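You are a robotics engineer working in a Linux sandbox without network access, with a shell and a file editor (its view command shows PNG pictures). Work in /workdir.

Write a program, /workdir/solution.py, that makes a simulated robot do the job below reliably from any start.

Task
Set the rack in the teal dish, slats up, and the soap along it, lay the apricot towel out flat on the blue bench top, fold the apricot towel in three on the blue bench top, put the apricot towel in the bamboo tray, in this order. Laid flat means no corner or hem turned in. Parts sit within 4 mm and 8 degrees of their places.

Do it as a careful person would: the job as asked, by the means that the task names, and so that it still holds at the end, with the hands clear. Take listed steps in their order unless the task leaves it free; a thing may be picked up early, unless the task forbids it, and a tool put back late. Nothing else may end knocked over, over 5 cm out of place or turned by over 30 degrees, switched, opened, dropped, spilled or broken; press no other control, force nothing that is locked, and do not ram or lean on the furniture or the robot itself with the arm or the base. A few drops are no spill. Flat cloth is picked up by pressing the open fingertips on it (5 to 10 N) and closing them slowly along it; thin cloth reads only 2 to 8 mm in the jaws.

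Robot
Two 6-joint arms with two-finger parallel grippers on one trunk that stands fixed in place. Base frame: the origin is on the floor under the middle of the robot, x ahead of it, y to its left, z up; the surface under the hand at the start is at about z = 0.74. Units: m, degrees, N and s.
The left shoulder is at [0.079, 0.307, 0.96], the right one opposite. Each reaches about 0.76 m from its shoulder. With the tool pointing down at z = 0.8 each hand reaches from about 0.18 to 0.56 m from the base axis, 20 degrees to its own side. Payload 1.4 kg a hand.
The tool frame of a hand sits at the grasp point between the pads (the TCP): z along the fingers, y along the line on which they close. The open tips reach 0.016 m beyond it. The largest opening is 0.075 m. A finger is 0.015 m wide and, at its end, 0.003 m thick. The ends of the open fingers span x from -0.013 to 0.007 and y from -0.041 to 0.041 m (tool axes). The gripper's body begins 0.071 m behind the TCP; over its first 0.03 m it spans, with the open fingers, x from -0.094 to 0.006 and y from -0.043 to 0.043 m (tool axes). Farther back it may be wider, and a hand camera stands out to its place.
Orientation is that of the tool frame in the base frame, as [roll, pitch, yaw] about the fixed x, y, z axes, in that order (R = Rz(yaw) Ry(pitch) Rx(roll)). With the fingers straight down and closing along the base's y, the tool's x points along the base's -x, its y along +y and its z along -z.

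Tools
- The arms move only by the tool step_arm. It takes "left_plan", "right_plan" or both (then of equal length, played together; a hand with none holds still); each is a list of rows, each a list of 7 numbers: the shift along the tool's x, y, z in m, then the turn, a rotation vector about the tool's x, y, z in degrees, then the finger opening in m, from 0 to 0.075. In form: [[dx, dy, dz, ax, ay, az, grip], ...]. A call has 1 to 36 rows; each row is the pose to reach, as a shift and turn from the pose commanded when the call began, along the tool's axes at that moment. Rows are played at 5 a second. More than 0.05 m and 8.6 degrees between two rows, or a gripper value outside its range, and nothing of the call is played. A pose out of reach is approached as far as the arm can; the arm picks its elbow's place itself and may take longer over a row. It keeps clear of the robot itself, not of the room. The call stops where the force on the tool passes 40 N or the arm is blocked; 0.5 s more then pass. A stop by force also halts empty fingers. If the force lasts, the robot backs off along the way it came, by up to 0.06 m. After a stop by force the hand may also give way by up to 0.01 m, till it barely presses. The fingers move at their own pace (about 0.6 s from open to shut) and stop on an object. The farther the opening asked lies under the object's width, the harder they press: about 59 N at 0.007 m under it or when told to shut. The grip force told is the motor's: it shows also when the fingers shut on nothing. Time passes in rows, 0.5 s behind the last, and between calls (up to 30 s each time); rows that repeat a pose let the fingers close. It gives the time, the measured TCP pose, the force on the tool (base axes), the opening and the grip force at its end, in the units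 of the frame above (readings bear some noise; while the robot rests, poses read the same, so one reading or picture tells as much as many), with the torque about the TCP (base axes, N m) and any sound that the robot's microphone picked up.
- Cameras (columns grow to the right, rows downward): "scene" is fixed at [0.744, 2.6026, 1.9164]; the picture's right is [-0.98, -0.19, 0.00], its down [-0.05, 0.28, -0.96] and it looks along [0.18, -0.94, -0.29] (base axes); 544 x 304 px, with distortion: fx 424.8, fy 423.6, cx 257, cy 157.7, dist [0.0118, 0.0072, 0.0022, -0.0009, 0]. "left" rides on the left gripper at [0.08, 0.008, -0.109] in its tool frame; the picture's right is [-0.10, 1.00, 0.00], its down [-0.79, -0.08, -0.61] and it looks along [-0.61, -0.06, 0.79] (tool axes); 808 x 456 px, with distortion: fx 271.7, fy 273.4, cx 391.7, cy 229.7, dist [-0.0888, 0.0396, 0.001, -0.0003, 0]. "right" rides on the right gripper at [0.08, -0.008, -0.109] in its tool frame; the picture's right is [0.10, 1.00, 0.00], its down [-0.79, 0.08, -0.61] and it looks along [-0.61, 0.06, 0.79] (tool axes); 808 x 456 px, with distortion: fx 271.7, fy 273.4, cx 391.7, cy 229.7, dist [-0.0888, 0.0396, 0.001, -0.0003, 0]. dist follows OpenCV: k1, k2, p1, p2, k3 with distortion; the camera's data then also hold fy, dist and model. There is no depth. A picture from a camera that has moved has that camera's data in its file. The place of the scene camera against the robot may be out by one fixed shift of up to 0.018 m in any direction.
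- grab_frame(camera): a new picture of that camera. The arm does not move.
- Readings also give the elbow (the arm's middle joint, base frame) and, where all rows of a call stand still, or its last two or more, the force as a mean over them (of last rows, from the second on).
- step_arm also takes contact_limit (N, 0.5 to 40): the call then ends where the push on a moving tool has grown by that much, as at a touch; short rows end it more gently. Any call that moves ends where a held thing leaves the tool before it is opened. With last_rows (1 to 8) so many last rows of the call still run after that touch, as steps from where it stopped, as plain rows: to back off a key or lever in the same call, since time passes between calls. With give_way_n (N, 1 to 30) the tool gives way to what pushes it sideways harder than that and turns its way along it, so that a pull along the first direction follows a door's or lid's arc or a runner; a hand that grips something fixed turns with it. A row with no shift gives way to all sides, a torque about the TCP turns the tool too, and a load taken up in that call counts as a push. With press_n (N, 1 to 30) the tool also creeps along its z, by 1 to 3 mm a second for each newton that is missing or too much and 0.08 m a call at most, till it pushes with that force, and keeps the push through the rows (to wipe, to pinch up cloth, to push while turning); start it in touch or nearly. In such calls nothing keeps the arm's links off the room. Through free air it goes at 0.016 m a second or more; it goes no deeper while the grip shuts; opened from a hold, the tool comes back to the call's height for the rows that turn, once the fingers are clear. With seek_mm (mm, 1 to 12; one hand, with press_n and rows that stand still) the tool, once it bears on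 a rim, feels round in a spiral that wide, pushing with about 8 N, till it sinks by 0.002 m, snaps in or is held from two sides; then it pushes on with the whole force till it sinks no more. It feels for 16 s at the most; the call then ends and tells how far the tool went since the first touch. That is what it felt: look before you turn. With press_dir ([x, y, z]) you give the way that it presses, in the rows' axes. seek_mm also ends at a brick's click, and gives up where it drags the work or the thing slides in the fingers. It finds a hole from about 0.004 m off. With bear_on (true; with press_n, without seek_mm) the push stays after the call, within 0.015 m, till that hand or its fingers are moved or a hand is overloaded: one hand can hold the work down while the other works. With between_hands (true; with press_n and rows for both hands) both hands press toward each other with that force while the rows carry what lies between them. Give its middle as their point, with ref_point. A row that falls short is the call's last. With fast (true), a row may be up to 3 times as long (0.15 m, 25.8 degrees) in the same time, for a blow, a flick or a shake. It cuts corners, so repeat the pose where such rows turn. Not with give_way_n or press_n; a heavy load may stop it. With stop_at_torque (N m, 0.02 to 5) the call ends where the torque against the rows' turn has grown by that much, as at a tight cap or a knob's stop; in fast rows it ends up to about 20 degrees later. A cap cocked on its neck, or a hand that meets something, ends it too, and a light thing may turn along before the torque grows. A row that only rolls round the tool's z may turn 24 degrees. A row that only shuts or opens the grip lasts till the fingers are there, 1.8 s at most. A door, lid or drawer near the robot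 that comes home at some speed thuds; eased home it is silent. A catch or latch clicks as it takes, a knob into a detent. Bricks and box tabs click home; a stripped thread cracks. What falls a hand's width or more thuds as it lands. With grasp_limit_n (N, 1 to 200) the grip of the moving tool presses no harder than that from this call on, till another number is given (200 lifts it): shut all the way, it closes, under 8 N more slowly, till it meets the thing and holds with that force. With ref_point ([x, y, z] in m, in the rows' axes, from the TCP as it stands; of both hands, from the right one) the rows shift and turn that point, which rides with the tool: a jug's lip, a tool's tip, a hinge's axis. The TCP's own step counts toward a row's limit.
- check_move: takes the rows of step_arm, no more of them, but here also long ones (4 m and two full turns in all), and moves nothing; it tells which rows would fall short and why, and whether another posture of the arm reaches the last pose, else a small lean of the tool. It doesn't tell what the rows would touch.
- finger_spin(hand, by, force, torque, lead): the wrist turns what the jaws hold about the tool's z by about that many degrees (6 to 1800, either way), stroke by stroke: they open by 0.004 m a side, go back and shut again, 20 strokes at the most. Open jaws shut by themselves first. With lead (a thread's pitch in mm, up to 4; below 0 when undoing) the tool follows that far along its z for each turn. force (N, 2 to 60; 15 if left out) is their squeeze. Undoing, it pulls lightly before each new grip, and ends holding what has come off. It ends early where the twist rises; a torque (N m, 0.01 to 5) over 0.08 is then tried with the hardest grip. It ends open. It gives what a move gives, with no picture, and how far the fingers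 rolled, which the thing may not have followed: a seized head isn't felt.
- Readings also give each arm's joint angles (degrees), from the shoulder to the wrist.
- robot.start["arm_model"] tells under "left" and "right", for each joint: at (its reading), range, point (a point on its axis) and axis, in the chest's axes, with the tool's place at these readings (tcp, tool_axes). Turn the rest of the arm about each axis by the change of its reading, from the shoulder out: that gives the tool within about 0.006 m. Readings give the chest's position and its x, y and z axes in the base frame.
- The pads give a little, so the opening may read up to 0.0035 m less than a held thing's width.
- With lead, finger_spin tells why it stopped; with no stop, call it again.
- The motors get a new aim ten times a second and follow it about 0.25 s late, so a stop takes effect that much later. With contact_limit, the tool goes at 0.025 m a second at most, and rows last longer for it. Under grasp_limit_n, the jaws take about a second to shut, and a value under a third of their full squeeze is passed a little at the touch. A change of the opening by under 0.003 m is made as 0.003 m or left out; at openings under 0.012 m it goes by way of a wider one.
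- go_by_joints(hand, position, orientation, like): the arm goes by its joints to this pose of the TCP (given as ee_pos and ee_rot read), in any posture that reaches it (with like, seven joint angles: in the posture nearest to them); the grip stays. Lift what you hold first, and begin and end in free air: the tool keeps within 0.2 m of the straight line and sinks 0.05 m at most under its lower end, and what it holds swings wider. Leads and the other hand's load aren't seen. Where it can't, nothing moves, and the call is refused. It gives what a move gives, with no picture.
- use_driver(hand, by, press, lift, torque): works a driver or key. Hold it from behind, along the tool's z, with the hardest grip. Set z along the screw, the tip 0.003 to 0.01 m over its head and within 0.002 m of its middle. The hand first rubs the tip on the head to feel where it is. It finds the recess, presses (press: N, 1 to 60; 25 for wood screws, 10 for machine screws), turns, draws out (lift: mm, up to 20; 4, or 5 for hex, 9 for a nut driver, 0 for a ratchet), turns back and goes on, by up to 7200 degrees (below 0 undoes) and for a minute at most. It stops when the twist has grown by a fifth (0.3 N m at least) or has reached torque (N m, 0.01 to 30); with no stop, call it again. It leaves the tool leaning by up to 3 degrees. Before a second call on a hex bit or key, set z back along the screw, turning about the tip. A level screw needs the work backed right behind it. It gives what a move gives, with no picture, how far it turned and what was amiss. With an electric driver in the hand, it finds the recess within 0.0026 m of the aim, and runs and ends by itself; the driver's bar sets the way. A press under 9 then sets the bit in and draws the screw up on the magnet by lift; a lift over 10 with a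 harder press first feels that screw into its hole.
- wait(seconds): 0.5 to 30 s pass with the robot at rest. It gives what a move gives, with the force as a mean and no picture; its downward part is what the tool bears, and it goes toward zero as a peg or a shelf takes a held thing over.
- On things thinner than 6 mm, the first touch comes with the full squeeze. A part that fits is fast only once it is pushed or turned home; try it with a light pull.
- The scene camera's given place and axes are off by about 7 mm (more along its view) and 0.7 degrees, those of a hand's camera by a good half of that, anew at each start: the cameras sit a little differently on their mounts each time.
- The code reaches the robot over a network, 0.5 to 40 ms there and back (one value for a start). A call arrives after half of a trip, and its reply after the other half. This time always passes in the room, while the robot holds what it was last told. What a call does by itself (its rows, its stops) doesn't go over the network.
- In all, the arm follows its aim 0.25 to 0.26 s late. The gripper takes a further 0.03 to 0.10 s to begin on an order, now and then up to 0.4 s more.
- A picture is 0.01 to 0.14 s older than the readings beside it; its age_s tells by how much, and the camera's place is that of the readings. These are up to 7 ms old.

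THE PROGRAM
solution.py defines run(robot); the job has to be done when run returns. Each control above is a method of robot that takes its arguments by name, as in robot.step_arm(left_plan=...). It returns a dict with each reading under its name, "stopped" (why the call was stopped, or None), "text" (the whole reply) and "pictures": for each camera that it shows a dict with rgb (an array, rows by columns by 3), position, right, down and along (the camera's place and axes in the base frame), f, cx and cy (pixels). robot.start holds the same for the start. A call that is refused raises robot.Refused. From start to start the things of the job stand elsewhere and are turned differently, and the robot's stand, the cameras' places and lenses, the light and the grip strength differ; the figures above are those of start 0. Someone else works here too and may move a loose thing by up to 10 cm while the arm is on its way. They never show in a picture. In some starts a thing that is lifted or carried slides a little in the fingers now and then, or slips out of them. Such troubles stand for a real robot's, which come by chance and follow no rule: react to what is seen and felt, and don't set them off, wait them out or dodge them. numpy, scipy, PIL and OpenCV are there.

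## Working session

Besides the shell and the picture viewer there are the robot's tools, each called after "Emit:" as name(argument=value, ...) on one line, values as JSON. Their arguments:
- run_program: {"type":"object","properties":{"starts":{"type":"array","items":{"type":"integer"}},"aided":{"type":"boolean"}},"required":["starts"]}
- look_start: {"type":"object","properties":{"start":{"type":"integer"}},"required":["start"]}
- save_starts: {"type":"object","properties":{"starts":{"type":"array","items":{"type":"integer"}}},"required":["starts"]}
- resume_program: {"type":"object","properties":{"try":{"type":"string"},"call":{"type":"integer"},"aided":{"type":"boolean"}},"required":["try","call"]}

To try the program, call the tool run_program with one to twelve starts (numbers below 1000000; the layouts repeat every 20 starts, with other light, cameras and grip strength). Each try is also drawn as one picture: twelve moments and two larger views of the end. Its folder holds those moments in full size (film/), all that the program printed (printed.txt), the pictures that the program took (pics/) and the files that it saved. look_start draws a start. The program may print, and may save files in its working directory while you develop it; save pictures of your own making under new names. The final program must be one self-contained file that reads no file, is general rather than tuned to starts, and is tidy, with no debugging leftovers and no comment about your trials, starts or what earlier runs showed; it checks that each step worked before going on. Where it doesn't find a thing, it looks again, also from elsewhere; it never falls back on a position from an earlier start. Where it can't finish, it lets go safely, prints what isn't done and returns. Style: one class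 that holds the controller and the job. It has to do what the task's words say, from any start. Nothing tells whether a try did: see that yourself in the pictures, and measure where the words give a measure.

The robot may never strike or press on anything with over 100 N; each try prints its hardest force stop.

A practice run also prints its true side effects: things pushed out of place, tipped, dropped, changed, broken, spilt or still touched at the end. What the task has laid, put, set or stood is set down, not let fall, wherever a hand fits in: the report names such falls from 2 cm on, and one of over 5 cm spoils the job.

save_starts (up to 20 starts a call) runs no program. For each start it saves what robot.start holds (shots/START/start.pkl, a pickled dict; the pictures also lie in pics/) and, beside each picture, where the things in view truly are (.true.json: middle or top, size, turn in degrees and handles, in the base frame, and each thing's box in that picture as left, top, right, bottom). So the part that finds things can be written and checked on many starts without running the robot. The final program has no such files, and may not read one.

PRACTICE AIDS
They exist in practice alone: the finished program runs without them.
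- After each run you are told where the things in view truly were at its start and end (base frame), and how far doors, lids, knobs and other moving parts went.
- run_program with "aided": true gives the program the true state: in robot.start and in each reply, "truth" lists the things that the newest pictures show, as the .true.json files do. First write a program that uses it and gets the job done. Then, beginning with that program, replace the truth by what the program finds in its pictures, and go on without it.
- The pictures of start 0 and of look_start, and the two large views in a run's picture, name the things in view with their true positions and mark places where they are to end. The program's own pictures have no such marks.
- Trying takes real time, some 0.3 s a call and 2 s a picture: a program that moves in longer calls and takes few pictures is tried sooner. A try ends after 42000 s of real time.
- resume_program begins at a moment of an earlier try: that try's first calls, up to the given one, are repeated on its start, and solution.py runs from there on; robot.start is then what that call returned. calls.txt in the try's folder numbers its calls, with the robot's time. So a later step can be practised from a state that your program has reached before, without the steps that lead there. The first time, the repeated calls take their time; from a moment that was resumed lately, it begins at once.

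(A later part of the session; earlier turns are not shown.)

View /tmp/z0.png

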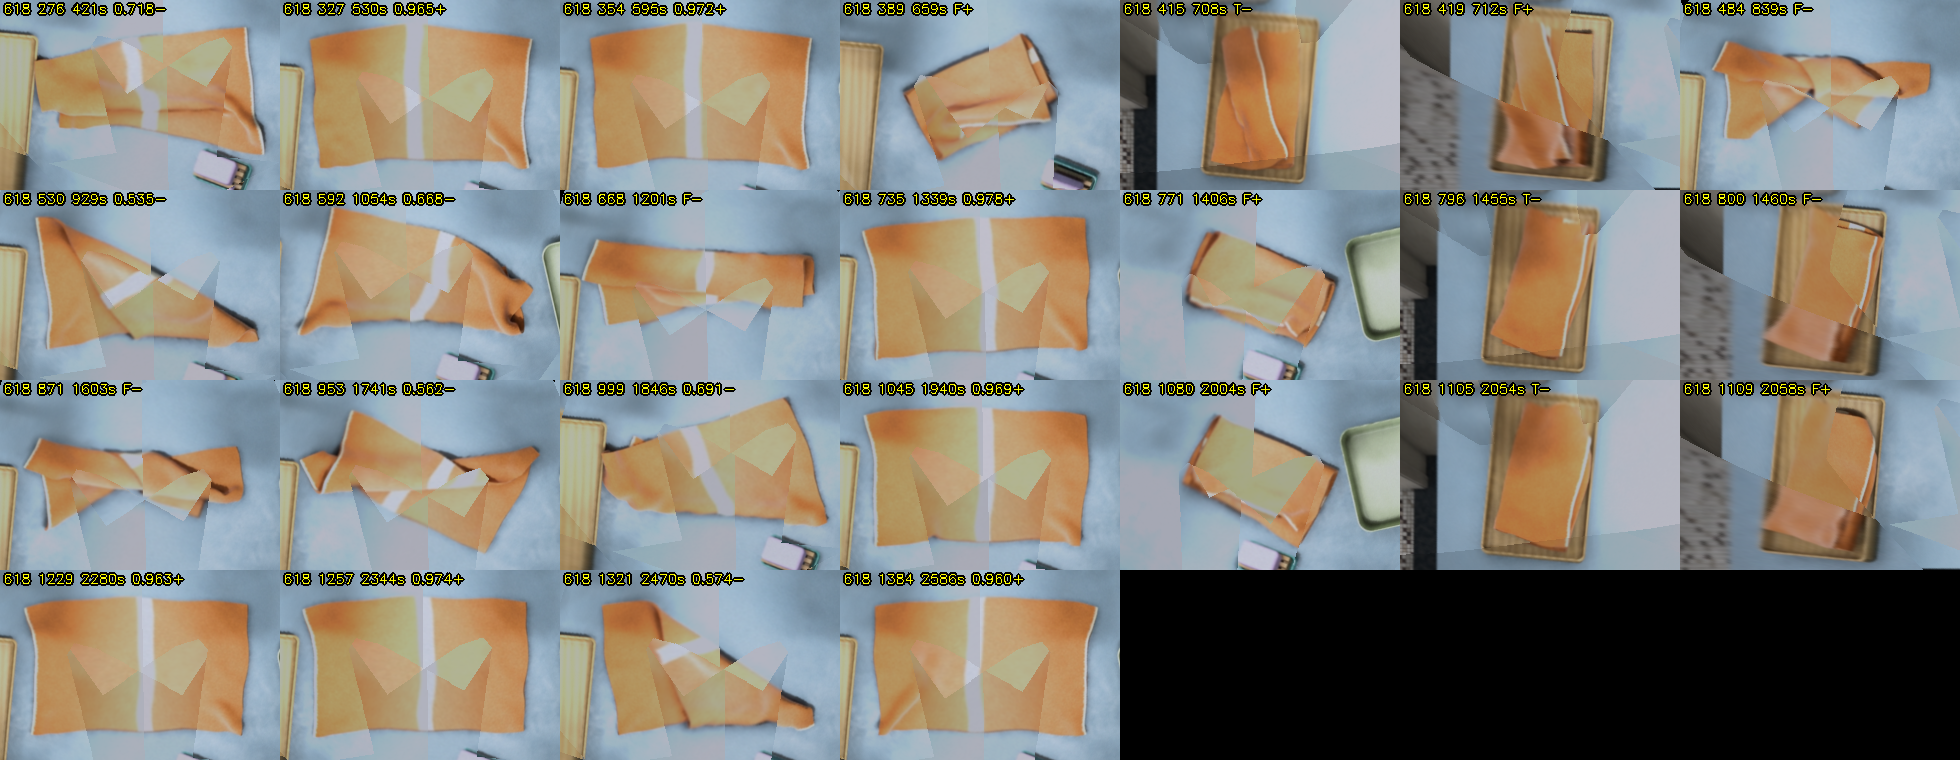

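```bash
cd /workdir/dev; cat part7_fold.py
```

```text
    # ------------------------------------------------------------------ folding

    def end_corners(self, towel, hand, pull=0.0):
        """The near and the far corner of the flat towel's end on a hand's side, once the near one is pulled toward the robot."""
        swing = rot(2, SIDE[hand] * np.degrees(pull / 0.65))
        near, far = (towel.corners[i, SIDE[hand]] for i in (-1, 1))
        return [(near - pull * towel.ahead + swing @ (place - near), heading(swing @ (-i * towel.ahead - SIDE[hand] * towel.across)), 0.1)
                for place, i in ((near, -1), (far, 1))]

    def pull_for(self, towel, hand):
        """How far an end has to be pulled by the other hand till the hand on its side reaches its far corner; None if it can't."""
        hem = heading(towel.ahead)
        for pull in np.arange(0.0, 0.115, 0.01):
            near, far = self.end_corners(towel, hand, pull)
            if not self.corner_pose(OTHER[hand], near, hem):
                return None
            if self.corner_pose(hand, far, hem):
                return pull
        return None

    def pull_corner(self, hand, point):
        """Draw a held corner to a point, as low as can be with the wrist out of the other arm's way."""
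        poses = ((at(point, height), facing(yaw * SIDE[hand], tilt))
                 for height in (0.02, 0.035, 0.05, 0.065, 0.08) for tilt in (48, 42) for yaw in (-40, -30, -50, -70))
        tip, axes = next((pose for pose in poses if self.can_be(hand, pose[0] - pose[1] @ TIP, pose[1])), (point, self.pose(hand)[1]))
        self.rise([hand], tip[2] - TOP)
        self.move(hand, tip - axes @ TIP, axes, pace=0.012, hold=1)

    def take_end(self, towel):
        """Pinch up both corners of one end of the flat towel; gives the hand that has the far one, or None."""
        pulls = {hand: self.pull_for(towel, hand) for hand in HANDS}
        hand = min((hand for hand in HANDS if pulls[hand] is not None), key=pulls.get, default=None)
        self.note("pulls", pulls)
        if hand is None:
            return None
        puller, hem = OTHER[hand], heading(towel.ahead)
        near, far = self.end_corners(towel, hand)[0], self.end_corners(towel, hand, pulls[hand])[1]
        self.move(hand, *self.air_pose(hand, at(far[0] - 0.13 * towel.ahead + 0.14 * SIDE[hand] * towel.across, 0.19), 18), OPEN)
        if not self.take_corner(puller, [near], near[0], 0.01, hem):
            return None
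        start, error = self.tip(puller), np.zeros(3)
        for pull in max(0.0, pulls[hand] - 0.02) + np.arange(0.0, 0.05, 0.015):
            self.pull_corner(puller, start - pull * towel.ahead)
            place, inward, leg = self.end_corners(towel, hand, pull + 0.015)[1]
            far = place + error, inward, leg
            seen = self.same_corner(self.corners_in(self.chart([self.look(hand)])), far, 0.05)
            self.note("corners", [seen] if seen else [])
            far = seen or far
            error = far[0] - place
            if self.corner_pose(hand, (far[0] + 0.004 * towel.ahead, *far[1:]), hem):
                break
        if self.has_cloth(puller) and self.take_corner(hand, [far], far[0], 0.01, hem):
            return hand
        self.let_go([puller])
        return None

    def lead_end(self, hand, half, legs):
        """Lead the end that the hands hold, one hand by its far corner, along legs (points, skew, speed); tells whether both hold on."""
        for middles, skew, speed in legs:
            attitudes = {h: self.edge_attitude(h, middles[-1] + half * SIDE[h] * rot(2, skew)[:, 1], skew) for h in HANDS}
            if abs(skew) > 60:
                attitudes[OTHER[hand]] = 50, 10 * SIDE[hand], 0  # keeps the wrist that reaches across from the other arm
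            if not self.lead_edge(middles, attitudes, speed, half, skew):
                return False
            self.note("stroke")
        return True

    def fold(self, towel):
        """Lift the flat towel by one end and lower it to and fro, so that it lies in three layers; gives its measures, or None.

        The second and the third layer are steered over where the first one is seen to have landed.
        """
        hand = self.take_end(towel)
        if hand is None:
            return None
        side, half = SIDE[hand], min(self.apart() / 2 + 0.004, TOWEL[1] / 2 - 0.02)
        start, skew = (self.tip("left") + self.tip("right")) / 2, -15.0 * side
        stack = self.free_spot((TOWEL[0] / 3 + 0.02, TOWEL[1] + 0.02), skew, (0.56, -0.02 * side))
        ahead, aside = rot(2, skew)[:, 0], side * rot(2, skew)[:, 1]
        peeled, over = at(start + [0.02, -0.1 * side, 0.0], 0.28), stack + 0.017 * aside  # the free end hangs toward the near corner
        self.note("end", round(half, 3), stack)
        if not self.lead_end(hand, half, (
                ([at(start, 0.07), at(start + [0.015, -0.025 * side, 0.0], 0.11)], -84 * side, 0.11),
                ([peeled], -65 * side, 0.13),
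                ([at((peeled + stack) / 2, 0.43)], -45 * side, 0.13),
                ([at(over + 0.02 * ahead, 0.48)], skew, 0.11),
                ([at(over + 0.06 * ahead, 0.455)], skew, 0.08),
                ([at(over + 0.06 * ahead, 0.435), at((over + stack) / 2 - 0.078 * ahead, 0.315)], skew, 0.09))):
            return None
        expected = stack + 0.015 * ahead + TOWEL[1] / 2 * aside
        edge = self.edge_near(self.chart([self.look(OTHER[hand])]), expected, aside)
        self.note("first", stack, ahead, aside, None if edge is None else (edge - expected) @ aside)
        if edge is not None:
            stack = stack + edge - expected
        if not self.lead_end(hand, half, (([at(stack + 0.067 * ahead, 0.165)], skew, 0.09),
                                          ([at(stack - 0.05 * ahead, 0.045), at(stack - 0.062 * ahead, 0.028)], skew, 0.09))):
            return None
        self.let_go(HANDS, 0.035)
        self.note("stroke")
        towel = self.inspect(stack, TOWEL[0] / 3, 0.012)
        return towel if self.is_folded(towel) else None

    def is_folded(self, towel, margin=0.035, fill=0.93):
        """Whether the towel's outline is a neat rectangle of its width by a third of its length; the later, the less strictly."""
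        if towel is None:
            return False
        short, long = sorted((towel.span, towel.depth))
        late = self.reading["time_s"] / PATIENCE
        margin, fill = margin + 0.02 * late ** 2, fill - 0.12 * late ** 3
        return abs(short - TOWEL[0] / 3) < 0.04 and abs(long - TOWEL[1]) < margin and towel.area > fill * short * long

    # ------------------------------------------------------------------ into the tray

    def carry_stack(self, points, yaw, speed=0.1):
        """Lead the left hand with the folded towel along points; tells whether it holds on."""
        roll = np.clip(yaw - heading(points[-1] - SHOULDER["left"]), -104, 104)
        self.sweep({"left": points}, {"left": (0, roll, 0)}, speed)
        return self.has_cloth("left")

    def take_stack(self, towel, inset):
        """Pinch the folded towel that far from its left end and lift it there; gives the hand's yaw if all layers came along.

        The hand leans, so that the outer finger stands on the bench and sweeps up the lowest layer too.
        """
        hand, end = "left", towel.middle + towel.across * towel.span / 2
        pose = self.pinch_pose(hand, end - inset * towel.across, heading(towel.across))
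        self.make_room(OTHER[hand])
        end = pose and self.edge_near(self.hover(hand, pose[0] + [0, 0, 0.02], pose[1]), end, towel.across)
        pose = None if end is None else self.pinch_pose(hand, end - inset * towel.across, heading(towel.across))
        if pose is None:
            return None
        axes = turn(-11 * towel.ahead) @ pose[1]
        place = end - inset * towel.across - axes @ TIP
        if self.pinch(hand, place, axes, 0.07, 9, 0.03, -0.02 * towel.across) and self.width(hand) > 0.006:
            start, yaw = self.tip(hand), wrap(heading(pose[1][:, 1]) - 90)
            self.carry_stack([at(start, 0.05), at(start - 0.08 * towel.across, 0.135)], yaw)
            chart = self.chart([self.look(hand)])
            spots = [end - i * towel.across + j * towel.ahead for i in (0.025, 0.035, 0.045) for j in np.arange(0.0, 0.06, 0.01)]
            self.note("stack", inset, self.width(hand), self.cells(chart, chart.cloth, spots).mean().round(2))
            if self.cells(chart, chart.cloth, spots).mean() < 0.4 and self.has_cloth(hand):
                return yaw
            self.carry_stack([at(start, 0.04), at(start, 0.02)], yaw)
        self.note("thin", inset, self.width(hand))
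        self.let_go([hand], 0.04)
        return None

    def put_in_tray(self, towel):
        """Carry the folded towel by one end and lay it in the tray; tells whether it lies there."""
        hand = "left"
        self.views_of({hand: self.thing("tray")[0]}, 0.17, 0.22, 5)
        for inset in (0.03, 0.026, 0.03, 0.026):
            yaw = self.take_stack(towel, inset)
            if yaw is not None:
                break
            towel = self.inspect(towel.middle, TOWEL[0] / 3, 0.012)
            if not self.is_folded(towel, 0.04, 0.91):
                return False
        else:
            return False
        held = self.carry_stack([at(self.tip(hand) - 0.02 * towel.across, 0.33)], yaw) and self.lay_in_tray(towel, yaw)
        self.let_go([hand], 0.04)
        return held and self.in_tray()

    def lay_in_tray(self, towel, yaw):
        """Lower the hanging stack into the tray, and once more if its free end lands aside; tells whether the hand holds on.

        The free end touches down at the far rim while the hand comes back, so that its corners trail and aren't turned in.
        """
        place, axes = self.thing("tray")
        axes = rot(2, wrap(heading(axes[:, 0]), 180))
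        turned = yaw + heading(axes[:, 0]) + 90 - heading(towel.ahead)
        steps = np.array([(0.185, 0.32), (0.185, 0.275), (0.13, 0.24), (0.06, 0.19), (-0.015, 0.13), (-0.07, 0.07), (-0.088, 0.04),
                          (-0.088, 0.022)])
        asides, back = np.array([0.007, 0.018]), []
        for _ in range(3):
            lower = [at(place + axes @ [ahead, np.interp(ahead, (-0.07, 0.075), asides), 0.0], up) for ahead, up in steps]
            legs = (back + lower[:1], 0.1), (lower[1:-2], 0.08), (lower[-2:], 0.08)
            if not all(self.carry_stack(points, turned, speed) for points, speed in legs):
                return False
            expected = place + axes @ [0.065, towel.depth / 2 + 0.007, 0.0]
            edge = self.edge_near(self.chart([self.look("left")], 0.016), expected, axes[:, 1], on_bench=False)
            stray = 0.0 if edge is None else (edge - expected) @ axes[:, 1]
            self.note("down", edge is not None, round(stray, 4), asides)
            if abs(stray) < 0.026:
                break
            asides, back = asides + np.sign(stray) * np.array([0.005, -0.025]), lower[:1:-1]
        return True

    def in_tray(self):
        """Whether the towel lies folded inside the tray."""
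        place = self.thing("tray")[0]
        views = [view for back, aside in ((0.2, -0.04), (0.19, 0.05), (0.06, 0.0))
                 for view in self.views_of({"left": place + [0, aside, 0]}, back, 0.23, 0)]
        towel = self.measure(self.chart(views, 0.018))
        self.note("inspect", towel)
        return self.is_folded(towel, 0.042, 0.92) and all(self.distance("tray", at(p, 0.0)) < 0.006 for p in towel.chart.outlines[0])
```

```bash
cd /workdir/dev; cat /tmp/f3.py; cat relook.py; cat part5_clothsight.py; grep -n "PATIENCE" part*.py
```

```text
from tl import *
import json
for d in sorted([d for p in sys.argv[1:] for d in glob.glob('/workdir/runs/'+p)]):
    run=os.path.basename(d); d,calls,g,F=pics(run); N=[a[0] for a in g]; last=-9; T=dict(g)
    pos={a[0]:(json.load(open(f[:-3]+'json'))['position'],'left' in f) for a,f in zip(g,F[3:])}
    for n in N:
        if n>100 and n-last>8 and all(n+k in pos and pos[n+k][1] and pos[n+k][0][1]>.25 and pos[n+k][0][2]>1.0 for k in (0,2,4)):
            Q=[load(run,n+k) for k in (0,2,4)]; J=Q[-1][0]; V=[q[1] for q in Q]; f=J.measure(J.chart(V,.018))
            if V[0].tool[0][1]<.25 or f is None: continue
            last=n; print(run,n,T[n],'fill %.3f'%(f.area/f.span/f.depth),'%.3f %.3f'%tuple(sorted((f.span,f.depth))),'corners %.1f'%(1e3*max(J.distance('tray',c) for c in f.corners.values())),'outline %.1f'%(1e3*J.distance('tray',np.c_[f.chart.outlines[0],np.zeros(len(f.chart.outlines[0]))]).max()))
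import pickle,glob,sys
sys.path.insert(0,'/workdir/dev')
from core import *
import overlay
np.set_printoptions(precision=1,suppress=True,linewidth=200)
class Fake:
    def grab_frame(s,camera): return {'pictures':{camera:s.d['pic']}}
def load(run,n):
    d=pickle.load(open(glob.glob(f'/workdir/runs/{run}/p{n:03d}_*.pkl')[0],'rb'))
    J=BenchJob.__new__(BenchJob); J.__dict__.update(d['job']); J.robot=Fake(); J.robot.d=d
    if len(J.state)<SLOTS:
        J.state=np.r_[J.state,0,0,0]; J.covariance=block_diag(J.covariance,np.diag([300.,300,90])**2); J.on_bench.add('basket')
    v=J.look(d['cam']); return J,v,d['truth']
def zoom(J,v,centre,items,half=110,K=4):
    u,w=J.project(v,centre)[0]; M=np.array([[K,0,-K*(u-half)+(K-1)/2],[0,K,-K*(w-half)+(K-1)/2]])
    im=cv2.warpAffine(v.picture['rgb'],M,(2*half*K,2*half*K),flags=cv2.INTER_CUBIC)
    P=lambda pts:J.project(v,pts)@M[:,:2].T+M[:,2]
    for name,pose,rays in items:
        if pose is not None:
            h=cv2.convexHull((P(SHAPE[name]@pose[1].T+pose[0])*16).astype(np.int32)); cv2.polylines(im,[h],True,(255,255,0),1,cv2.LINE_AA,4)
        if rays is not None and len(rays):
            for p in P(v.place+(rays*v.scale+v.shift)@v.axes.T): cv2.circle(im,tuple(np.clip(p,-999,3000).round().astype(int).tolist()),2,(255,0,0),-1)
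    return im[::-1,::-1]

    # ------------------------------------------------------------------ seeing the towel on the bench

    def views_of(self, points, back=0.08, height=0.17, tilt=32.0, sideways=False):
        """For each hand a picture of the bench around a point, from behind it or from the hand's side."""
        self.rise(list(points), min(height, 0.1))
        ways = {}
        for hand, point in points.items():
            out = (point - SHOULDER[hand]) * [1, 1, 0]
            tip = at(SHOULDER[hand] + unit(out) * min(np.linalg.norm(out) - back, 0.755), height)
            ways[hand] = [(*self.air_pose(hand, tip, tilt, SIDEWAYS[hand] * sideways), OPEN)]
        self.follow(ways, hold=1)
        return [self.look(hand) for hand in points]

    def chart(self, views, height=0.003):
        """The bench from above in cells of CELL: where cloth and bare bench show, and the cloth's outlines, largest first."""
        origin = self.thing("bench")[0][:2] - np.array(SIZE["bench"][:2]) / 2
        shape = (np.array(SIZE["bench"][:2]) / CELL).astype(int)
        points = np.c_[origin + np.indices(shape).reshape(2, -1).T * CELL, np.full(shape.prod(), TOP + height)]
        plain = (np.min([self.distance(name, points) for name in STANDING], 0) > 0.015).reshape(shape)
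        beside_basket = (self.distance("basket", points) < 0.02).reshape(shape)
        votes, pale_votes = np.zeros((2, *shape))
        orange, whitish = np.zeros((2, *shape), bool)
        for view in views:
            pixels = self.project(view, points).reshape(*shape, 2)
            r, g, b = np.moveaxis(self.sample(view.relative, pixels), 2, 0)
            inside = ((pixels > 2) & (pixels < np.array(view.relative.shape[1::-1]) - 3)).all(2)
            towel, bright = (inside & (self.sample(view.mask[name].astype(np.float32), pixels) > 0.5)
                             for name in ("towel", "wood or towel"))
            warm = inside & plain & (r > 1.62 * b) & (r > 1.08 * g) & (g > 1.15 * b) & (r > 0.8)
            bare = inside & (r < 1.62 * b) & (b > 0.3) & (b > 0.8 * g) & ~towel
            pale = inside & (r > 1.2 * b) & (g > 1.04 * b) & (b > 0.5)
            weight = np.linalg.norm(points - view.place, axis=1).reshape(shape) ** -3
            votes += ((towel | warm) * 1.0 - bare) * weight
            pale_votes += ((towel | warm | pale) * 1.0 - (bare & ~pale)) * weight
            orange |= towel | (bright & plain)
            whitish |= inside & (r > 1.12 * b) & (b > 0.6)
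        cloth = cv2.morphologyEx((votes > 0).astype(np.uint8), cv2.MORPH_OPEN, np.ones((2, 2), np.uint8))
        between = cv2.morphologyEx(cloth, cv2.MORPH_CLOSE, cv2.getStructuringElement(cv2.MORPH_ELLIPSE, (21, 21))) > 0
        stripe = (whitish & between) | ((pale_votes > 0) & plain & (cv2.dilate(cloth, np.ones((9, 9), np.uint8)) > 0))
        count, labels = cv2.connectedComponents(cloth | stripe)
        share = np.bincount(labels[orange], minlength=count) / np.bincount(labels.ravel())
        cloth = cv2.morphologyEx(((share > 0.15)[labels] & (labels > 0)).astype(np.uint8), cv2.MORPH_CLOSE, np.ones((3, 3), np.uint8))
        contours = sorted(cv2.findContours(cloth, cv2.RETR_EXTERNAL, cv2.CHAIN_APPROX_NONE)[0], key=cv2.contourArea, reverse=True)
        return SimpleNamespace(views=views, origin=origin, cloth=cloth, bare=((votes < 0) | beside_basket) & (cloth == 0),
                               outlines=[origin + c[:, 0, ::-1] * CELL for c in contours if cv2.contourArea(c) * CELL ** 2 > 0.0012])

    @staticmethod
    def cells(chart, layer, points):
        """A layer of a chart at points; False off the chart."""
        index = np.round((np.atleast_2d(points)[:, :2] - chart.origin) / CELL).astype(int)
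        inside = ((index >= 0) & (index < layer.shape)).all(1)
        return inside & (layer[tuple(np.where(inside, index.T, 0))] > 0)

    def fit_corner(self, chart, point, inward):
        """The square wedge near a point and a heading that best fits the cloth: (misfit, apex, heading)."""
        leg = np.array([[a, b] for a in np.arange(0.014, 0.05, 0.003) for b in (0.002, 0.005, -0.002, -0.005)])
        marks = np.vstack([leg, leg[:, ::-1]])
        shifts = (np.indices((13, 13)).reshape(2, -1).T - 6) * CELL
        fits = []
        for way in inward + np.arange(-20, 21, 4):
            points = point + shifts[:, None] + marks @ rot(2, way - 45)[:2, :2].T
            misfit = (self.cells(chart, chart.cloth, points.reshape(-1, 2)).reshape(len(shifts), -1) != (marks.min(1) > 0)).mean(1)
            fits += [(misfit.min(), point + shifts[misfit == misfit.min()].mean(0), way)]
        return min(fits, key=lambda fit: fit[0])

    def corners_in(self, chart, bare=0.5):
        """Square corners of the cloth with that share of bare bench round them: (place, heading into the cloth, shorter leg)."""
        found, steps = [], np.arange(0.0, 0.1, 0.005)[:, None]
        for outline in chart.outlines:
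            ring = np.vstack([outline, outline[:1]])
            marks = np.r_[0, np.cumsum(np.linalg.norm(np.diff(ring, axis=0), axis=1))]
            line = np.stack([np.interp(np.arange(0, marks[-1], CELL), marks, ring[:, k]) for k in range(2)], 1)
            ahead, behind = np.roll(line, -15, 0) - line, np.roll(line, 15, 0) - line
            sharp = (ahead * behind).sum(1) / (np.linalg.norm(ahead, axis=1) * np.linalg.norm(behind, axis=1) + 1e-9)
            for i in np.flatnonzero((sharp > -0.55) & (sharp >= np.max([np.roll(sharp, k) for k in range(-10, 11)], 0))):
                misfit, apex, inward = self.fit_corner(chart, line[i], heading(unit(ahead[i]) + unit(behind[i])))
                u, v = rot(2, inward - 45)[:2, :2].T
                sides = [[apex + steps * a + aside * b for aside in (0.007, -0.009)] for a, b in ((u, v), (v, u))]
                clear = min(self.cells(chart, chart.bare, outside[:8]).mean() for _, outside in sides)
                legs = [np.argmin(np.r_[(self.cells(chart, chart.cloth, inside) & ~self.cells(chart, chart.cloth, outside))[3:], False]) + 3
                        for inside, outside in sides]
                if misfit < 0.15 and clear > bare:
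                    found.append((at(apex, 0.0), wrap(inward), min(legs) * 0.005))
        return found

    @staticmethod
    def same_corner(corners, known, within):
        """Of some corners, the one that lies and points most like a known one; None if none does."""
        alike = [c for c in corners if np.linalg.norm(c[0] - known[0]) < within and abs(wrap(c[1] - known[1])) < 45]
        return min(alike, key=lambda c: np.linalg.norm(c[0] - known[0]), default=None)

    def edge_near(self, chart, point, outward, on_bench=True):
        """Where the cloth ends, on the line through a point; None if that doesn't show."""
        steps, ends = np.arange(-0.06, 0.06, CELL), []
        for aside in np.arange(-0.04, 0.041, 0.005):
            line = point + aside * np.cross([0, 0, 1], outward) + steps[:, None] * outward
            cloth = np.flatnonzero(self.cells(chart, chart.cloth, line))
            if len(cloth) > 3 and (not on_bench or self.cells(chart, chart.bare, line)[cloth[-1]:cloth[-1] + 5].any()):
                ends.append(steps[cloth[-1]] + CELL / 2)
        return point + np.median(ends) * outward if len(ends) > 3 else None

    @staticmethod
    def measure(chart):
        """The largest piece of cloth in a chart: its span from left to right and its depth, and how true its corners are."""
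        if not chart.outlines:
            return None
        outline = chart.outlines[0].astype(np.float32)
        ahead, across, _ = rot(2, wrap(cv2.minAreaRect(outline)[2], 90)).T
        local = outline @ np.array([ahead, across])[:, :2].T
        corners = {(i, j): at(outline[(local @ [i, j]).argmax()], 0.0) for i in (-1, 1) for j in (-1, 1)}
        low, high = np.percentile(local, [8, 92], axis=0)
        return SimpleNamespace(chart=chart, ahead=ahead, across=across, corners=corners, area=cv2.contourArea(outline),
                               middle=at(np.array([ahead, across]).T @ (low + high) / 2, 0.0),
                               depth=high[0] - low[0], span=high[1] - low[1], extent=np.ptp(local, axis=0),
                               diagonal=min(np.linalg.norm(corners[1, j] - corners[-1, -j]) for j in (-1, 1)))

    def inspect(self, middle, depth, height=0.003):
        """Measure the towel round a point with both hands' cameras: from behind, and from its sides.

        A far corner that is curled under stands up, and from behind it looks as if it lay flat.
        """
        views = self.views_of({hand: middle + [-0.07, 0.16 * SIDE[hand], 0.0] for hand in HANDS}, 0.14, 0.3, 22)
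        self.note("inspect0", self.measure(self.chart(views, height)))
        views += self.views_of({hand: middle + [0.3 * depth, 0.2 * SIDE[hand], 0.0] for hand in HANDS}, 0.0, 0.22, 30, True)
        towel = self.measure(self.chart(views, height))
        self.note("inspect", towel)
        return towel
part0_head.py:19:PATIENCE = 2600.0  # seconds after which the towel is not laid out anew
part6_spread.py:279:        while self.reading["time_s"] < PATIENCE:
part7_fold.py:109:        late = self.reading["time_s"] / PATIENCE
```

```bash
cd /workdir/dev; cat part2_vision.py
```

```text
    # ------------------------------------------------------------------ pictures

    @staticmethod
    def picture_axes(picture):
        u, _, vt = np.linalg.svd(np.array([picture["right"], picture["down"], picture["along"]], float).T)
        return u @ vt

    @staticmethod
    def sample(image, pixels):
        pixels = np.asarray(pixels, np.float32)
        values = cv2.remap(image, pixels.reshape(len(pixels), -1, 2), None, cv2.INTER_LINEAR,
                           borderMode=cv2.BORDER_REPLICATE)
        return values.reshape(pixels.shape[:-1] + image.shape[2:])

    @staticmethod
    def rays(view, pixels):
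        """Directions (x, y, 1) in the camera's frame, by the lens figures as told."""
        picture = view.picture
        if not len(pixels):
            return np.zeros((0, 3))
        matrix = np.array([[picture["f"], 0, picture["cx"]], [0, picture["fy"], picture["cy"]], [0, 0, 1.0]])
        flat = cv2.undistortPointsIter(np.asarray(pixels, float).reshape(-1, 1, 2), matrix,
                                       np.asarray(picture["dist"], float), None, None, (3, 25, 1e-6)).reshape(-1, 2)
        return np.c_[flat, np.ones(len(flat))]

    def aim(self, view, arm, play):
        """Set the view's tool and camera pose and lens correction from an arm model."""
        shift, axes = self.mount[view.hand]
        view.tool = self.forward(view.hand, view.q + arm[:6] + play)
        view.place = view.tool[0] + view.tool[1] @ (shift + arm[6:9] / 1000)
        view.axes = view.tool[1] @ axes @ turn(arm[9:12])
        view.scale = np.array([1 + arm[12] / 100] * 2 + [1.0])
        view.shift = np.r_[arm[13:15] / view.picture["f"], 0.0]

    @staticmethod
    def project(view, points):
        """Pixels of points in the base frame; points out of view land far outside the picture."""
        picture = view.picture
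        local = (np.atleast_2d(points) - view.place) @ view.axes
        depth = np.maximum(local[:, 2], 0.4 * np.hypot(local[:, 0], local[:, 1]) + 1e-6)
        x, y, _ = ((local / depth[:, None] - view.shift) / view.scale).T
        k1, k2, p1, p2, k3 = picture["dist"]
        r2 = x * x + y * y
        radial = 1 + r2 * (k1 + r2 * (k2 + r2 * k3))
        return np.c_[picture["f"] * (x * radial + 2 * p1 * x * y + p2 * (r2 + 2 * x * x)) + picture["cx"],
                     picture["fy"] * (y * radial + p1 * (r2 + 2 * y * y) + 2 * p2 * x * y) + picture["cy"]]

    @staticmethod
    def cast(view, rays, height=0.0):
        """Where rays meet the level at a height over the bench top."""
        way = (rays * view.scale + view.shift) @ view.axes.T
        return view.place + way * ((TOP + height - view.place[2]) / np.minimum(way[:, 2], -1e-3))[:, None]

    def over_bench(self, points, margin=0.0):
        place, axes = self.thing("bench")
        return (np.abs((np.atleast_2d(points) - place) @ axes)[:, :2] < np.array(SIZE["bench"][:2]) / 2 + margin).all(1)

    def gripper_in(self, view):
        """Where the hand's own gripper may be in its picture."""
        mask = np.zeros(view.picture["rgb"].shape[:2], np.uint8)
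        for points in (GRIPPER_BODY, *((FINGER + [0, self.width(view.hand) / 2, 0]) * [1, side, 1] for side in (-1, 1))):
            pixels = self.project(view, view.tool[0] + points @ view.tool[1].T).clip(-2000, 3000).astype(np.int32)
            cv2.fillConvexPoly(mask, cv2.convexHull(pixels), 1)
        return cv2.dilate(mask, np.ones((21, 21), np.uint8)) > 0

    def sort_colours(self, view):
        """Take the picture's colours relative to the bench's, and mark what has which colour."""
        smooth = cv2.GaussianBlur(view.picture["rgb"].astype(np.float32), (0, 0), 0.8) + 6.0
        rows, columns = np.indices(smooth.shape[:2], dtype=np.float32)
        outward = ((columns - view.picture["cx"]) ** 2 + (rows - view.picture["cy"]) ** 2) / 400.0 ** 2
        view.ground = ground = self.cast(view, self.rays(view, np.c_[columns[GRID].ravel(), rows[GRID].ravel()]))
        if "bench" in self.found:
            inner = self.over_bench(ground, -0.03)
        else:
            inner = (np.abs(ground[:, 0] - 0.58) < 0.22) & (np.abs(ground[:, 1] - 0.1) < 0.4)
        logs, far = np.log(smooth[GRID].reshape(-1, 3)), outward[GRID].ravel()
        tint = logs[:, [0, 2]] - logs[:, 1:2]
        colour = self.bench_colour.get(view.hand)
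        level = np.log(150.0)
        if inner.sum() > 30:
            inner &= (logs[:, 1] > np.percentile(logs[inner, 1], 90) - 0.7)
            clipped = logs.max(1) > np.log(252.0)
            if colour is None:
                colour = np.array([np.median(tint[inner & ~clipped if (inner & ~clipped).sum() > 30 else inner], axis=0), [0.0, 0.0]])
            basis = np.c_[np.ones(len(far)), far]
            for spread in (0.1, 0.07, 0.06):
                near = inner & (np.abs(tint - basis @ colour) < spread).all(1)
                unclipped = near & ~clipped
                a = basis[unclipped]
                colour = colour + np.linalg.solve(a.T @ a + 30 * np.eye(2), a.T @ (tint[unclipped] - a @ colour))
            if near.sum() > 30:
                level = np.median(logs[near, 1])
                self.bench_colour[view.hand] = colour
        if colour is None:
            raise RuntimeError("the bench is not in view")
        tints = np.exp(colour[0] + outward[..., None] * colour[1]).astype(np.float32)
        view.relative = smooth / (np.float32(np.exp(level)) * np.dstack([tints[..., 0], np.ones_like(rows), tints[..., 1]]))
        r, g, b = np.moveaxis(view.relative, 2, 0)
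        red, blue = np.log(r / g), np.log(b / g)
        glare = (smooth[..., 2] > 252) & (smooth[..., 0] < smooth[..., 1] + 2) & (smooth[..., 1] > 215)
        view.mask = {
            "bench": ((red < 0.09) & (red > -0.15) & (np.abs(blue) < 0.09) & (g > 0.35)) | glare,
            "dish": (red < -0.17) & (blue < -0.02) & (g > 0.16),
            "soap": (red > 0.11) & (blue > -0.045) & (red + 2.2 * blue > 0.09) & (r > 0.3) & ~glare,
            "basket": (red > 0.0) & (red < 0.19) & (blue < -0.17) & (blue < -0.06 - red) & (g > 0.3),
            "wood": (red > 0.2) & (blue < -0.22) & (red < 0.3 - 0.35 * blue) & (red > -0.42 * blue) & (g > 0.25),
            "towel": (red > 0.42) & (blue < -0.27) & (red > 0.3 - 0.35 * blue) & (blue < -0.42 * red) & (r > 0.2),
        }
        view.mask["gripper"] = self.gripper_in(view)
        for name, least in (("towel", 0.8), ("soap", 0.5)):
            view.mask[name] &= (r > least) | ~view.mask["gripper"]  # the fingers mirror them dimly
        view.mask["wood or towel"] = (smooth[..., 0] > 256) & (blue < -0.2) & (red > 0.12)
        view.mask["basket"] &= ~view.mask["wood or towel"]
        view.mask["wood"] |= view.mask["wood or towel"]
        coarse = self.over_bench(ground).reshape(rows[GRID].shape).astype(np.uint8)
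        view.mask["basket"] &= cv2.resize(coarse, rows.shape[::-1], interpolation=cv2.INTER_NEAREST) > 0
        view.mask["rack"] = view.mask["tray"] = view.mask["wood"]
        view.contrast = {"bench": g + b - r, "dish": g - r, "soap": r + b - 2 * g, "rack": r - b, "tray": r - b,
                         "basket": g - b, "towel": r - b}

    def outline(self, view, name, region, beside):
        """Rays through the region's outline, at the places where the mask beside lies outside it."""
        contours, _ = cv2.findContours(region, cv2.RETR_EXTERNAL, cv2.CHAIN_APPROX_NONE)
        if not contours:
            return np.zeros((0, 3))
        pixels = np.vstack(contours)[:, 0].astype(np.float32)
        if name in SEAT:  # gaps between the slats and glare on the soap don't count
            region = cv2.fillConvexPoly(np.zeros_like(region), cv2.convexHull(pixels.astype(np.int32)), 1)
            core = cv2.erode(region, np.ones((5, 5), np.uint8))
            pixels = pixels[core[pixels[:, 1].astype(int), pixels[:, 0].astype(int)] == 0]
        pixels = pixels[(pixels > 4).all(1) & (pixels < np.array(region.shape[::-1]) - 5).all(1)]
        pixels = pixels[self.sample(cv2.dilate(beside.astype(np.uint8), np.ones((11, 11), np.uint8)), pixels) > 0] if len(pixels) else pixels
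        pixels = pixels[::6 if name in ("bench", "tray", "basket") else max(2, len(pixels) // 130)]
        if len(pixels) < 4:
            return np.zeros((0, 3))
        soft = cv2.blur(region.astype(np.float32), (7, 7))
        normal = np.stack([self.sample(soft, pixels - d) - self.sample(soft, pixels + d) for d in 2 * np.eye(2)], 1)
        normal /= np.linalg.norm(normal, axis=1, keepdims=True) + 1e-9
        steps = np.arange(-4.0, 4.1, 0.5)
        profile = self.sample(view.contrast[name], pixels[:, None] + normal[:, None] * steps[:, None])
        fall = profile[:, :-2] - profile[:, 2:]
        fall = np.maximum(fall - 0.45 * fall.max(1, keepdims=True), 0) + 1e-9
        if name == "dish":
            fall *= np.cumsum(fall[:, ::-1], 1)[:, ::-1] < 0.8 * fall.sum(1, keepdims=True) + fall
        offset = (fall * steps[1:-1]).sum(1) / fall.sum(1)
        keep = (np.abs(offset) < 2.9) & (self.sample(beside.astype(np.float32), pixels + 5 * normal) > 0.5)
        return self.rays(view, (pixels + normal * offset[:, None])[keep])

    def fingertips(self, view):
        """Once for each hand: rays through both fingertips, with the points in the tool frame that they show."""
        opening, found, shifts = self.width(view.hand), [], []
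        if opening < 0.06 or view.hand in self.tips_known:
            return []
        for side in (-1, 1):
            point = np.array([0.006, side * (opening / 2 + 0.0017), TIP[2]])
            u, v = self.project(view, view.tool[0] + view.tool[1] @ point)[0].round().astype(int)
            window = np.s_[v - 28:v + 36, u - 30:u + 30]
            patch = cv2.resize(view.relative[window].max(2), None, fx=4, fy=4)
            behind, finger = np.percentile(patch, 75), np.percentile(patch, 4)
            _, labels = cv2.connectedComponents((patch < (behind + finger) / 2).astype(np.uint8))
            if behind < 2 * finger or not labels[-1].any():
                continue
            ys, xs = np.nonzero(labels == np.bincount(labels[-1][labels[-1] > 0]).argmax())
            top = ys.min()
            if not 8 < top < len(patch) - 45 or not 11 < np.ptp(xs[ys == top + 40]) / 4 < 17:
                continue
            pixel = [u - 30 + xs[ys == top + 8].mean() / 4 - 0.375, v - 28 + top / 4 - 0.5]
            if view.mask["bench"][int(pixel[1]) - 8:int(pixel[1]) - 4, int(pixel[0]) - 5:int(pixel[0]) + 6].all():
                found.append((self.rays(view, [pixel])[0], point))
                shifts.append(np.subtract(pixel, (u, v)))
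        if len(found) < 2 or np.linalg.norm(shifts[0] - shifts[1]) > 10:
            return []
        self.tips_known.add(view.hand)
        return found

    # ------------------------------------------------------------------ fitting outlines

    def thing(self, name, values=None):
        """Pose of a thing that stands on the bench."""
        x, y, yaw = self.state[SLOT[name]] if values is None else values
        return np.array([x / 1000, y / 1000, TOP]), rot(2, yaw)

    @staticmethod
    def pair(view, name, pose, rays, gate):
        """Pair outline rays with the nearest edges of the thing's shape; drop those over gate pixels off."""
        local = (SHAPE[name] @ pose[1].T + pose[0] - view.place) @ view.axes
        true = rays * view.scale + view.shift
        if name == "bench":
            x, y, _ = (view.place - pose[0]) @ pose[1]
            near, right, left = (int(v) for v in (x > SHAPE[name][0, 0], y > SHAPE[name][0, 1], y < SHAPE[name][2, 1]))
            edges = np.array([(near, 2 + near), (right, 4 + right), (2 + left, 6 + left), (5, 7)])
            a, b = local[edges[:, 0]], local[edges[:, 1]]
            normal = np.cross(a, b)
            off = np.abs(true @ normal.T) / np.hypot(normal[:, 0], normal[:, 1])
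            off[(true @ np.cross(normal, a).T < 0) | (true @ np.cross(b, normal).T < 0)] = 9.0
            nearest, off = off.argmin(1), off.min(1)
        else:
            flat = local[:, :2] / np.maximum(local[:, 2:], 0.01)
            hull = cv2.convexHull(flat.astype(np.float32), returnPoints=False)[:, 0]
            edges = np.c_[hull, np.roll(hull, -1)]
            along = flat[edges[:, 1]] - flat[edges[:, 0]]
            normal = along[:, ::-1] * [1, -1] / (np.linalg.norm(along, axis=1, keepdims=True) + 1e-9)
            off = true[:, :2] @ normal.T - (normal * flat[edges[:, 0]]).sum(1)
            nearest, off = off.argmax(1), np.abs(off.max(1))
        keep = off * view.picture["f"] < gate
        return rays[keep], edges[nearest[keep]]

    @staticmethod
    def misfit(view, name, pose, rays, edges):
        """Pixel distances of paired rays from their edges."""
        local = (SHAPE[name] @ pose[1].T + pose[0] - view.place) @ view.axes
        a, b = local[edges[:, 0]], local[edges[:, 1]]
        normal = a[:, [1, 2, 0]] * b[:, [2, 0, 1]] - a[:, [2, 0, 1]] * b[:, [1, 2, 0]]
        return ((normal * (rays * view.scale + view.shift)).sum(1) * view.picture["f"]
                / (np.hypot(normal[:, 0], normal[:, 1]) + 1e-12))

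    def fit(self, view, name, rays, start, spread, gates=(60, 30, 15, 8, 5, 3, 3)):
        """Fit a thing's pose to its outline; spread: how far (mm, degrees) it may move along and about its axes."""
        spread = np.asarray(spread, float)
        free, change = np.flatnonzero(spread), np.zeros(6)

        def pose(c):
            return start[0] + start[1] @ c[:3] / 1000, start[1] @ turn(c[3:])

        information = np.diag(spread[free] ** -2.0)
        for gate in gates:
            paired = self.pair(view, name, pose(change), rays, gate)
            error = self.misfit(view, name, pose(change), *paired)
            slope = np.stack([(self.misfit(view, name, pose(change + 0.05 * np.eye(6)[i]), *paired) - error) / 0.05
                              for i in free], 1)
            weighted = slope.T / (4.0 + (6.0 * error / gate) ** 2)
            information = weighted @ slope + np.diag(spread[free] ** -2.0)
            change[free] -= np.linalg.solve(information, weighted @ error + change[free] / spread[free] ** 2)
        doubt = np.zeros(6)
        doubt[free] = np.sqrt(np.diag(np.linalg.inv(information)))
        error = self.misfit(view, name, pose(change), *self.pair(view, name, pose(change), rays, 3.0))
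        score = (1 - (error / 3.0) ** 2).sum()
        return SimpleNamespace(pose=pose(change), rays=rays, doubt=doubt, agreeing=len(error), score=score, flaw=1 - score / len(rays))

    def patches(self, view, name):
        """The patches of a thing's colour that lie over the bench: (mask, middle, length, width)."""
        mask = cv2.morphologyEx(view.mask[name].astype(np.uint8), cv2.MORPH_OPEN, np.ones((2, 2), np.uint8))
        gap = {"rack": 7, "dish": 41, "basket": 41}.get(name, 1)
        joined = cv2.dilate(mask, np.ones((gap, gap), np.uint8))
        _, labels, stats, middles = cv2.connectedComponentsWithStats(joined)
        found = []
        for i in 1 + np.argsort(-stats[1:, 4])[:10]:
            region = ((labels == i) & (mask > 0)).astype(np.uint8)
            if region.sum() < 120 or not self.over_bench(self.cast(view, self.rays(view, middles[i:i + 1]), 0.02), 0.01)[0]:
                continue
            ground = self.cast(view, self.rays(view, cv2.convexHull(cv2.findNonZero(region))[:, 0]), 0.7 * SIZE[name][2])
            middle, sides, _ = cv2.minAreaRect(ground[:, :2].astype(np.float32))
            found.append((region, np.array(middle), max(sides), min(sides)))
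        return found

    def search(self, view, name, height=0.0, beside=None, fallen=False):
        """Find a thing that stands at a height over the bench, or that has fallen and lies anyhow, wherever it is in the picture."""
        length, width, tall = SIZE[name]
        leans, spread, doubt, least = [(0, 0)], [60, 60, 6, 0, 0, 40], 3, 0.7
        if fallen:
            leans, spread, doubt, least = [(0, 0), (25, 0), (-25, 0), (0, 25), (0, -25), (90, 0)], [30, 30, 30, 25, 25, 40], 10, 0.5
        best = None
        for region, middle, long_side, short_side in self.patches(view, name):
            if not (least * length < long_side < 1.15 * length + 0.04 and 0.7 * least * width < short_side < 1.15 * width + 0.04):
                continue
            rays = self.outline(view, name, region, view.mask["bench"] if beside is None else beside)
            if len(rays) < 20:
                continue
            for axes in (rot(2, yaw) @ turn([*lean, 0]) for yaw in (0, 45, 90, 135) for lean in leans):
                match = self.fit(view, name, rays, (at(middle, height + tall / 2) - axes[:, 2] * tall / 2, axes), spread)
                if match.doubt[[0, 1, 5]].max() < doubt and match.agreeing > 0.8 * len(rays) and (not best or match.score > best.score):
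                    best = match
        return best

    def track(self, view, name, pose, spread, beside=None, margin=14):
        """Find a thing near where it is expected, also if only part of it shows."""
        hull = cv2.convexHull(self.project(view, SHAPE[name] @ pose[1].T + pose[0]).clip(-2000, 3000).astype(np.int32))
        near = cv2.fillConvexPoly(np.zeros(view.relative.shape[:2], np.uint8), hull, 1)
        near = cv2.dilate(near, np.ones((2 * margin + 1,) * 2, np.uint8))
        region = cv2.morphologyEx(view.mask[name].astype(np.uint8) & near, cv2.MORPH_OPEN, np.ones((2, 2), np.uint8))
        if region.sum() < 100:
            return None
        rays = self.outline(view, name, region, view.mask["bench"] if beside is None else beside)
        if len(rays) < 15:
            return None
        match = self.fit(view, name, rays, pose, spread, (margin + 4, margin, 8, 5, 3, 3))
        return match if match.agreeing > max(14, 0.6 * len(rays)) else None

    def place_bench(self, views):
        """A first guess of the bench's place: its outlines run along its edges, and it holds what has its colour but no floor."""
        likeness = {view.hand: ((view.mask["bench"] & ~view.mask["gripper"]) - 1.0 * ~np.any(list(view.mask.values()), 0))[GRID].ravel()
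                    for view in views}

        def score(view, place):
            self.state[SLOT["bench"]] = place
            pose = self.thing("bench")
            error = self.misfit(view, "bench", pose, *self.pair(view, "bench", pose, view.bench, 30))
            return (1 - (error / 30) ** 2).sum() + 0.2 * likeness[view.hand][self.over_bench(view.ground)].sum()

        guesses = [(x, y, 0.0) for x in range(440, 801, 30) for y in range(-150, 401, 30)]
        self.state[SLOT["bench"]] = max(guesses, key=lambda place: sum(score(view, place) for view in views))
        self.found.add("bench")

    def adjust(self, view, seen, tips, gates):
        """One Kalman update of the arm model and the things' places; seen: {name: (rays, guessed place)}.

        Each picture has its own joint play, and each thing may have jumped since the last one.
        """
        loose = [name for name in seen if name != "bench"]
        play = slice(SLOTS, SLOTS + 6)
        jump = {name: slice(play.stop + 3 * i, play.stop + 3 * i + 3) for i, name in enumerate(loose)}
        prior = np.r_[self.state, np.zeros(6 + 3 * len(loose))]
        z = np.r_[view.state, view.play, np.zeros(3 * len(loose))]
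        for name in loose:
            z[jump[name]] = seen[name][1] - z[SLOT[name]]
        jump_spread = {name: np.array([100.0, 100.0, 60.0]) for name in loose}
        known = np.linalg.inv(self.covariance)
        arm = SLOT[view.hand]

        def pose(v, name):
            return self.thing(name, v[SLOT[name]] + (v[jump[name]] if name in jump else 0.0))

        def errors(v, pairs):
            self.aim(view, v[arm], v[play])
            parts = [self.misfit(view, name, pose(v, name), *pairs[name]) for name in seen]
            for ray, point in tips:
                local = (view.tool[0] + view.tool[1] @ point - view.place) @ view.axes
                parts.append((local / local[2] - ray * view.scale - view.shift)[:2] * view.picture["f"])
            return np.concatenate(parts)

        for count, gate in enumerate(gates):
            self.aim(view, z[arm], z[play])
            pairs = {name: self.pair(view, name, pose(z, name), seen[name][0], gate) for name in seen}
            error = errors(z, pairs)
            slope = np.zeros((len(error), len(z)))
            for i in np.r_[(arm, *(SLOT[name] for name in seen))]:
                slope[:, i] = (errors(z + 0.02 * (np.arange(len(z)) == i), pairs) - error) / 0.02
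            slope[:, play] = slope[:, arm][:, :6]
            for name in loose:
                slope[:, jump[name]] = slope[:, SLOT[name]]
            noise = np.concatenate([np.full(len(pairs[name][0]), max(EDGE_NOISE[name], gate / 1.5)) for name in seen])
            weight = np.r_[noise ** -2.0 / (1 + (2.5 * error[:len(noise)] / gate) ** 2), np.full(2 * len(tips), 3.0)]
            belief = block_diag(known, np.diag(np.concatenate([JOINT_PLAY, *jump_spread.values()]) ** -2.0))
            covariance = np.linalg.inv(belief + (slope.T * weight) @ slope)
            z = z - covariance @ (belief @ (z - prior) + (slope.T * weight) @ error)
            if count == len(gates) - 3:
                for name in loose:
                    doubt = covariance[jump[name], jump[name]] + np.eye(3)
                    if name in self.found and z[jump[name]] @ np.linalg.solve(doubt, z[jump[name]]) < 12:
                        jump_spread[name] = np.array([0.6, 0.6, 0.5])
        merge = np.eye(SLOTS, len(z))
        for name in loose:
            merge[SLOT[name], jump[name]] = np.eye(3)
        view.state, view.play = merge @ z, z[play]
        self.aim(view, z[arm], view.play)
        return merge @ covariance @ merge.T

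    def take_view(self, hand):
        """A hand's picture, with its colours sorted and the rays through the bench's outline."""
        self.reading.update(self.robot.grab_frame(camera=hand))
        view = SimpleNamespace(hand=hand, picture=self.reading["pictures"][hand], play=np.zeros(6), q=self.joints(hand))
        self.aim(view, self.state[SLOT[hand]], view.play)
        self.sort_colours(view)
        bench = cv2.morphologyEx(view.mask["bench"].astype(np.uint8), cv2.MORPH_OPEN, np.ones((3, 3), np.uint8))
        _, labels, stats, _ = cv2.connectedComponentsWithStats(bench)
        bench = ((stats[:, 4] > (1500 if "bench" in self.found else 12000))[labels] & (labels > 0)).astype(np.uint8)
        view.bench = self.outline(view, "bench", bench, ~np.any([view.mask[name] for name in ("towel", "wood", "basket", "gripper")], 0))
        return view

    def look(self, hand):
        """Take a picture, refine the model with it and note which things it shows."""
        view = self.take_view(hand)
        seen, tips, view.state = {"bench": (view.bench, None)}, self.fingertips(view), self.state
        joints = np.arange(6) + SLOT[hand].start
        self.covariance[joints, joints] += (0.3 * JOINT_PLAY) ** 2
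        rough = self.covariance[joints, joints].sum() > 5
        self.adjust(view, seen, tips, (45, 45, 30, 20, 12, 8, 5) if rough else (14, 9, 5))
        for name in sorted(self.on_bench):
            match = None
            if name in self.found:
                match = self.track(view, name, self.thing(name, view.state[SLOT[name]]), [12, 12, 2, 0, 0, 6])
            if match is None or match.agreeing < 0.8 * len(match.rays):
                match = self.search(view, name) or match
            if match and name in self.found and name in STANDING and np.linalg.norm(match.pose[0] - self.thing(name)[0]) > 0.14:
                continue  # nothing is moved that far; it is something of the same colour
            if match and unit(view.place - match.pose[0])[2] > 0.5:
                yaw, before = heading(match.pose[1][:, 0]), self.state[SLOT[name]][2]
                seen[name] = (match.rays, np.r_[match.pose[0][:2] * 1000, before + wrap(yaw - before, 90 if name == "basket" else 180)])
        self.covariance = self.adjust(view, seen, tips, (10, 6, 4, 3, 3))
        self.state, self.play[hand] = view.state, view.play
        self.found |= set(seen)
        view.seen = set(seen)
        return view
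```

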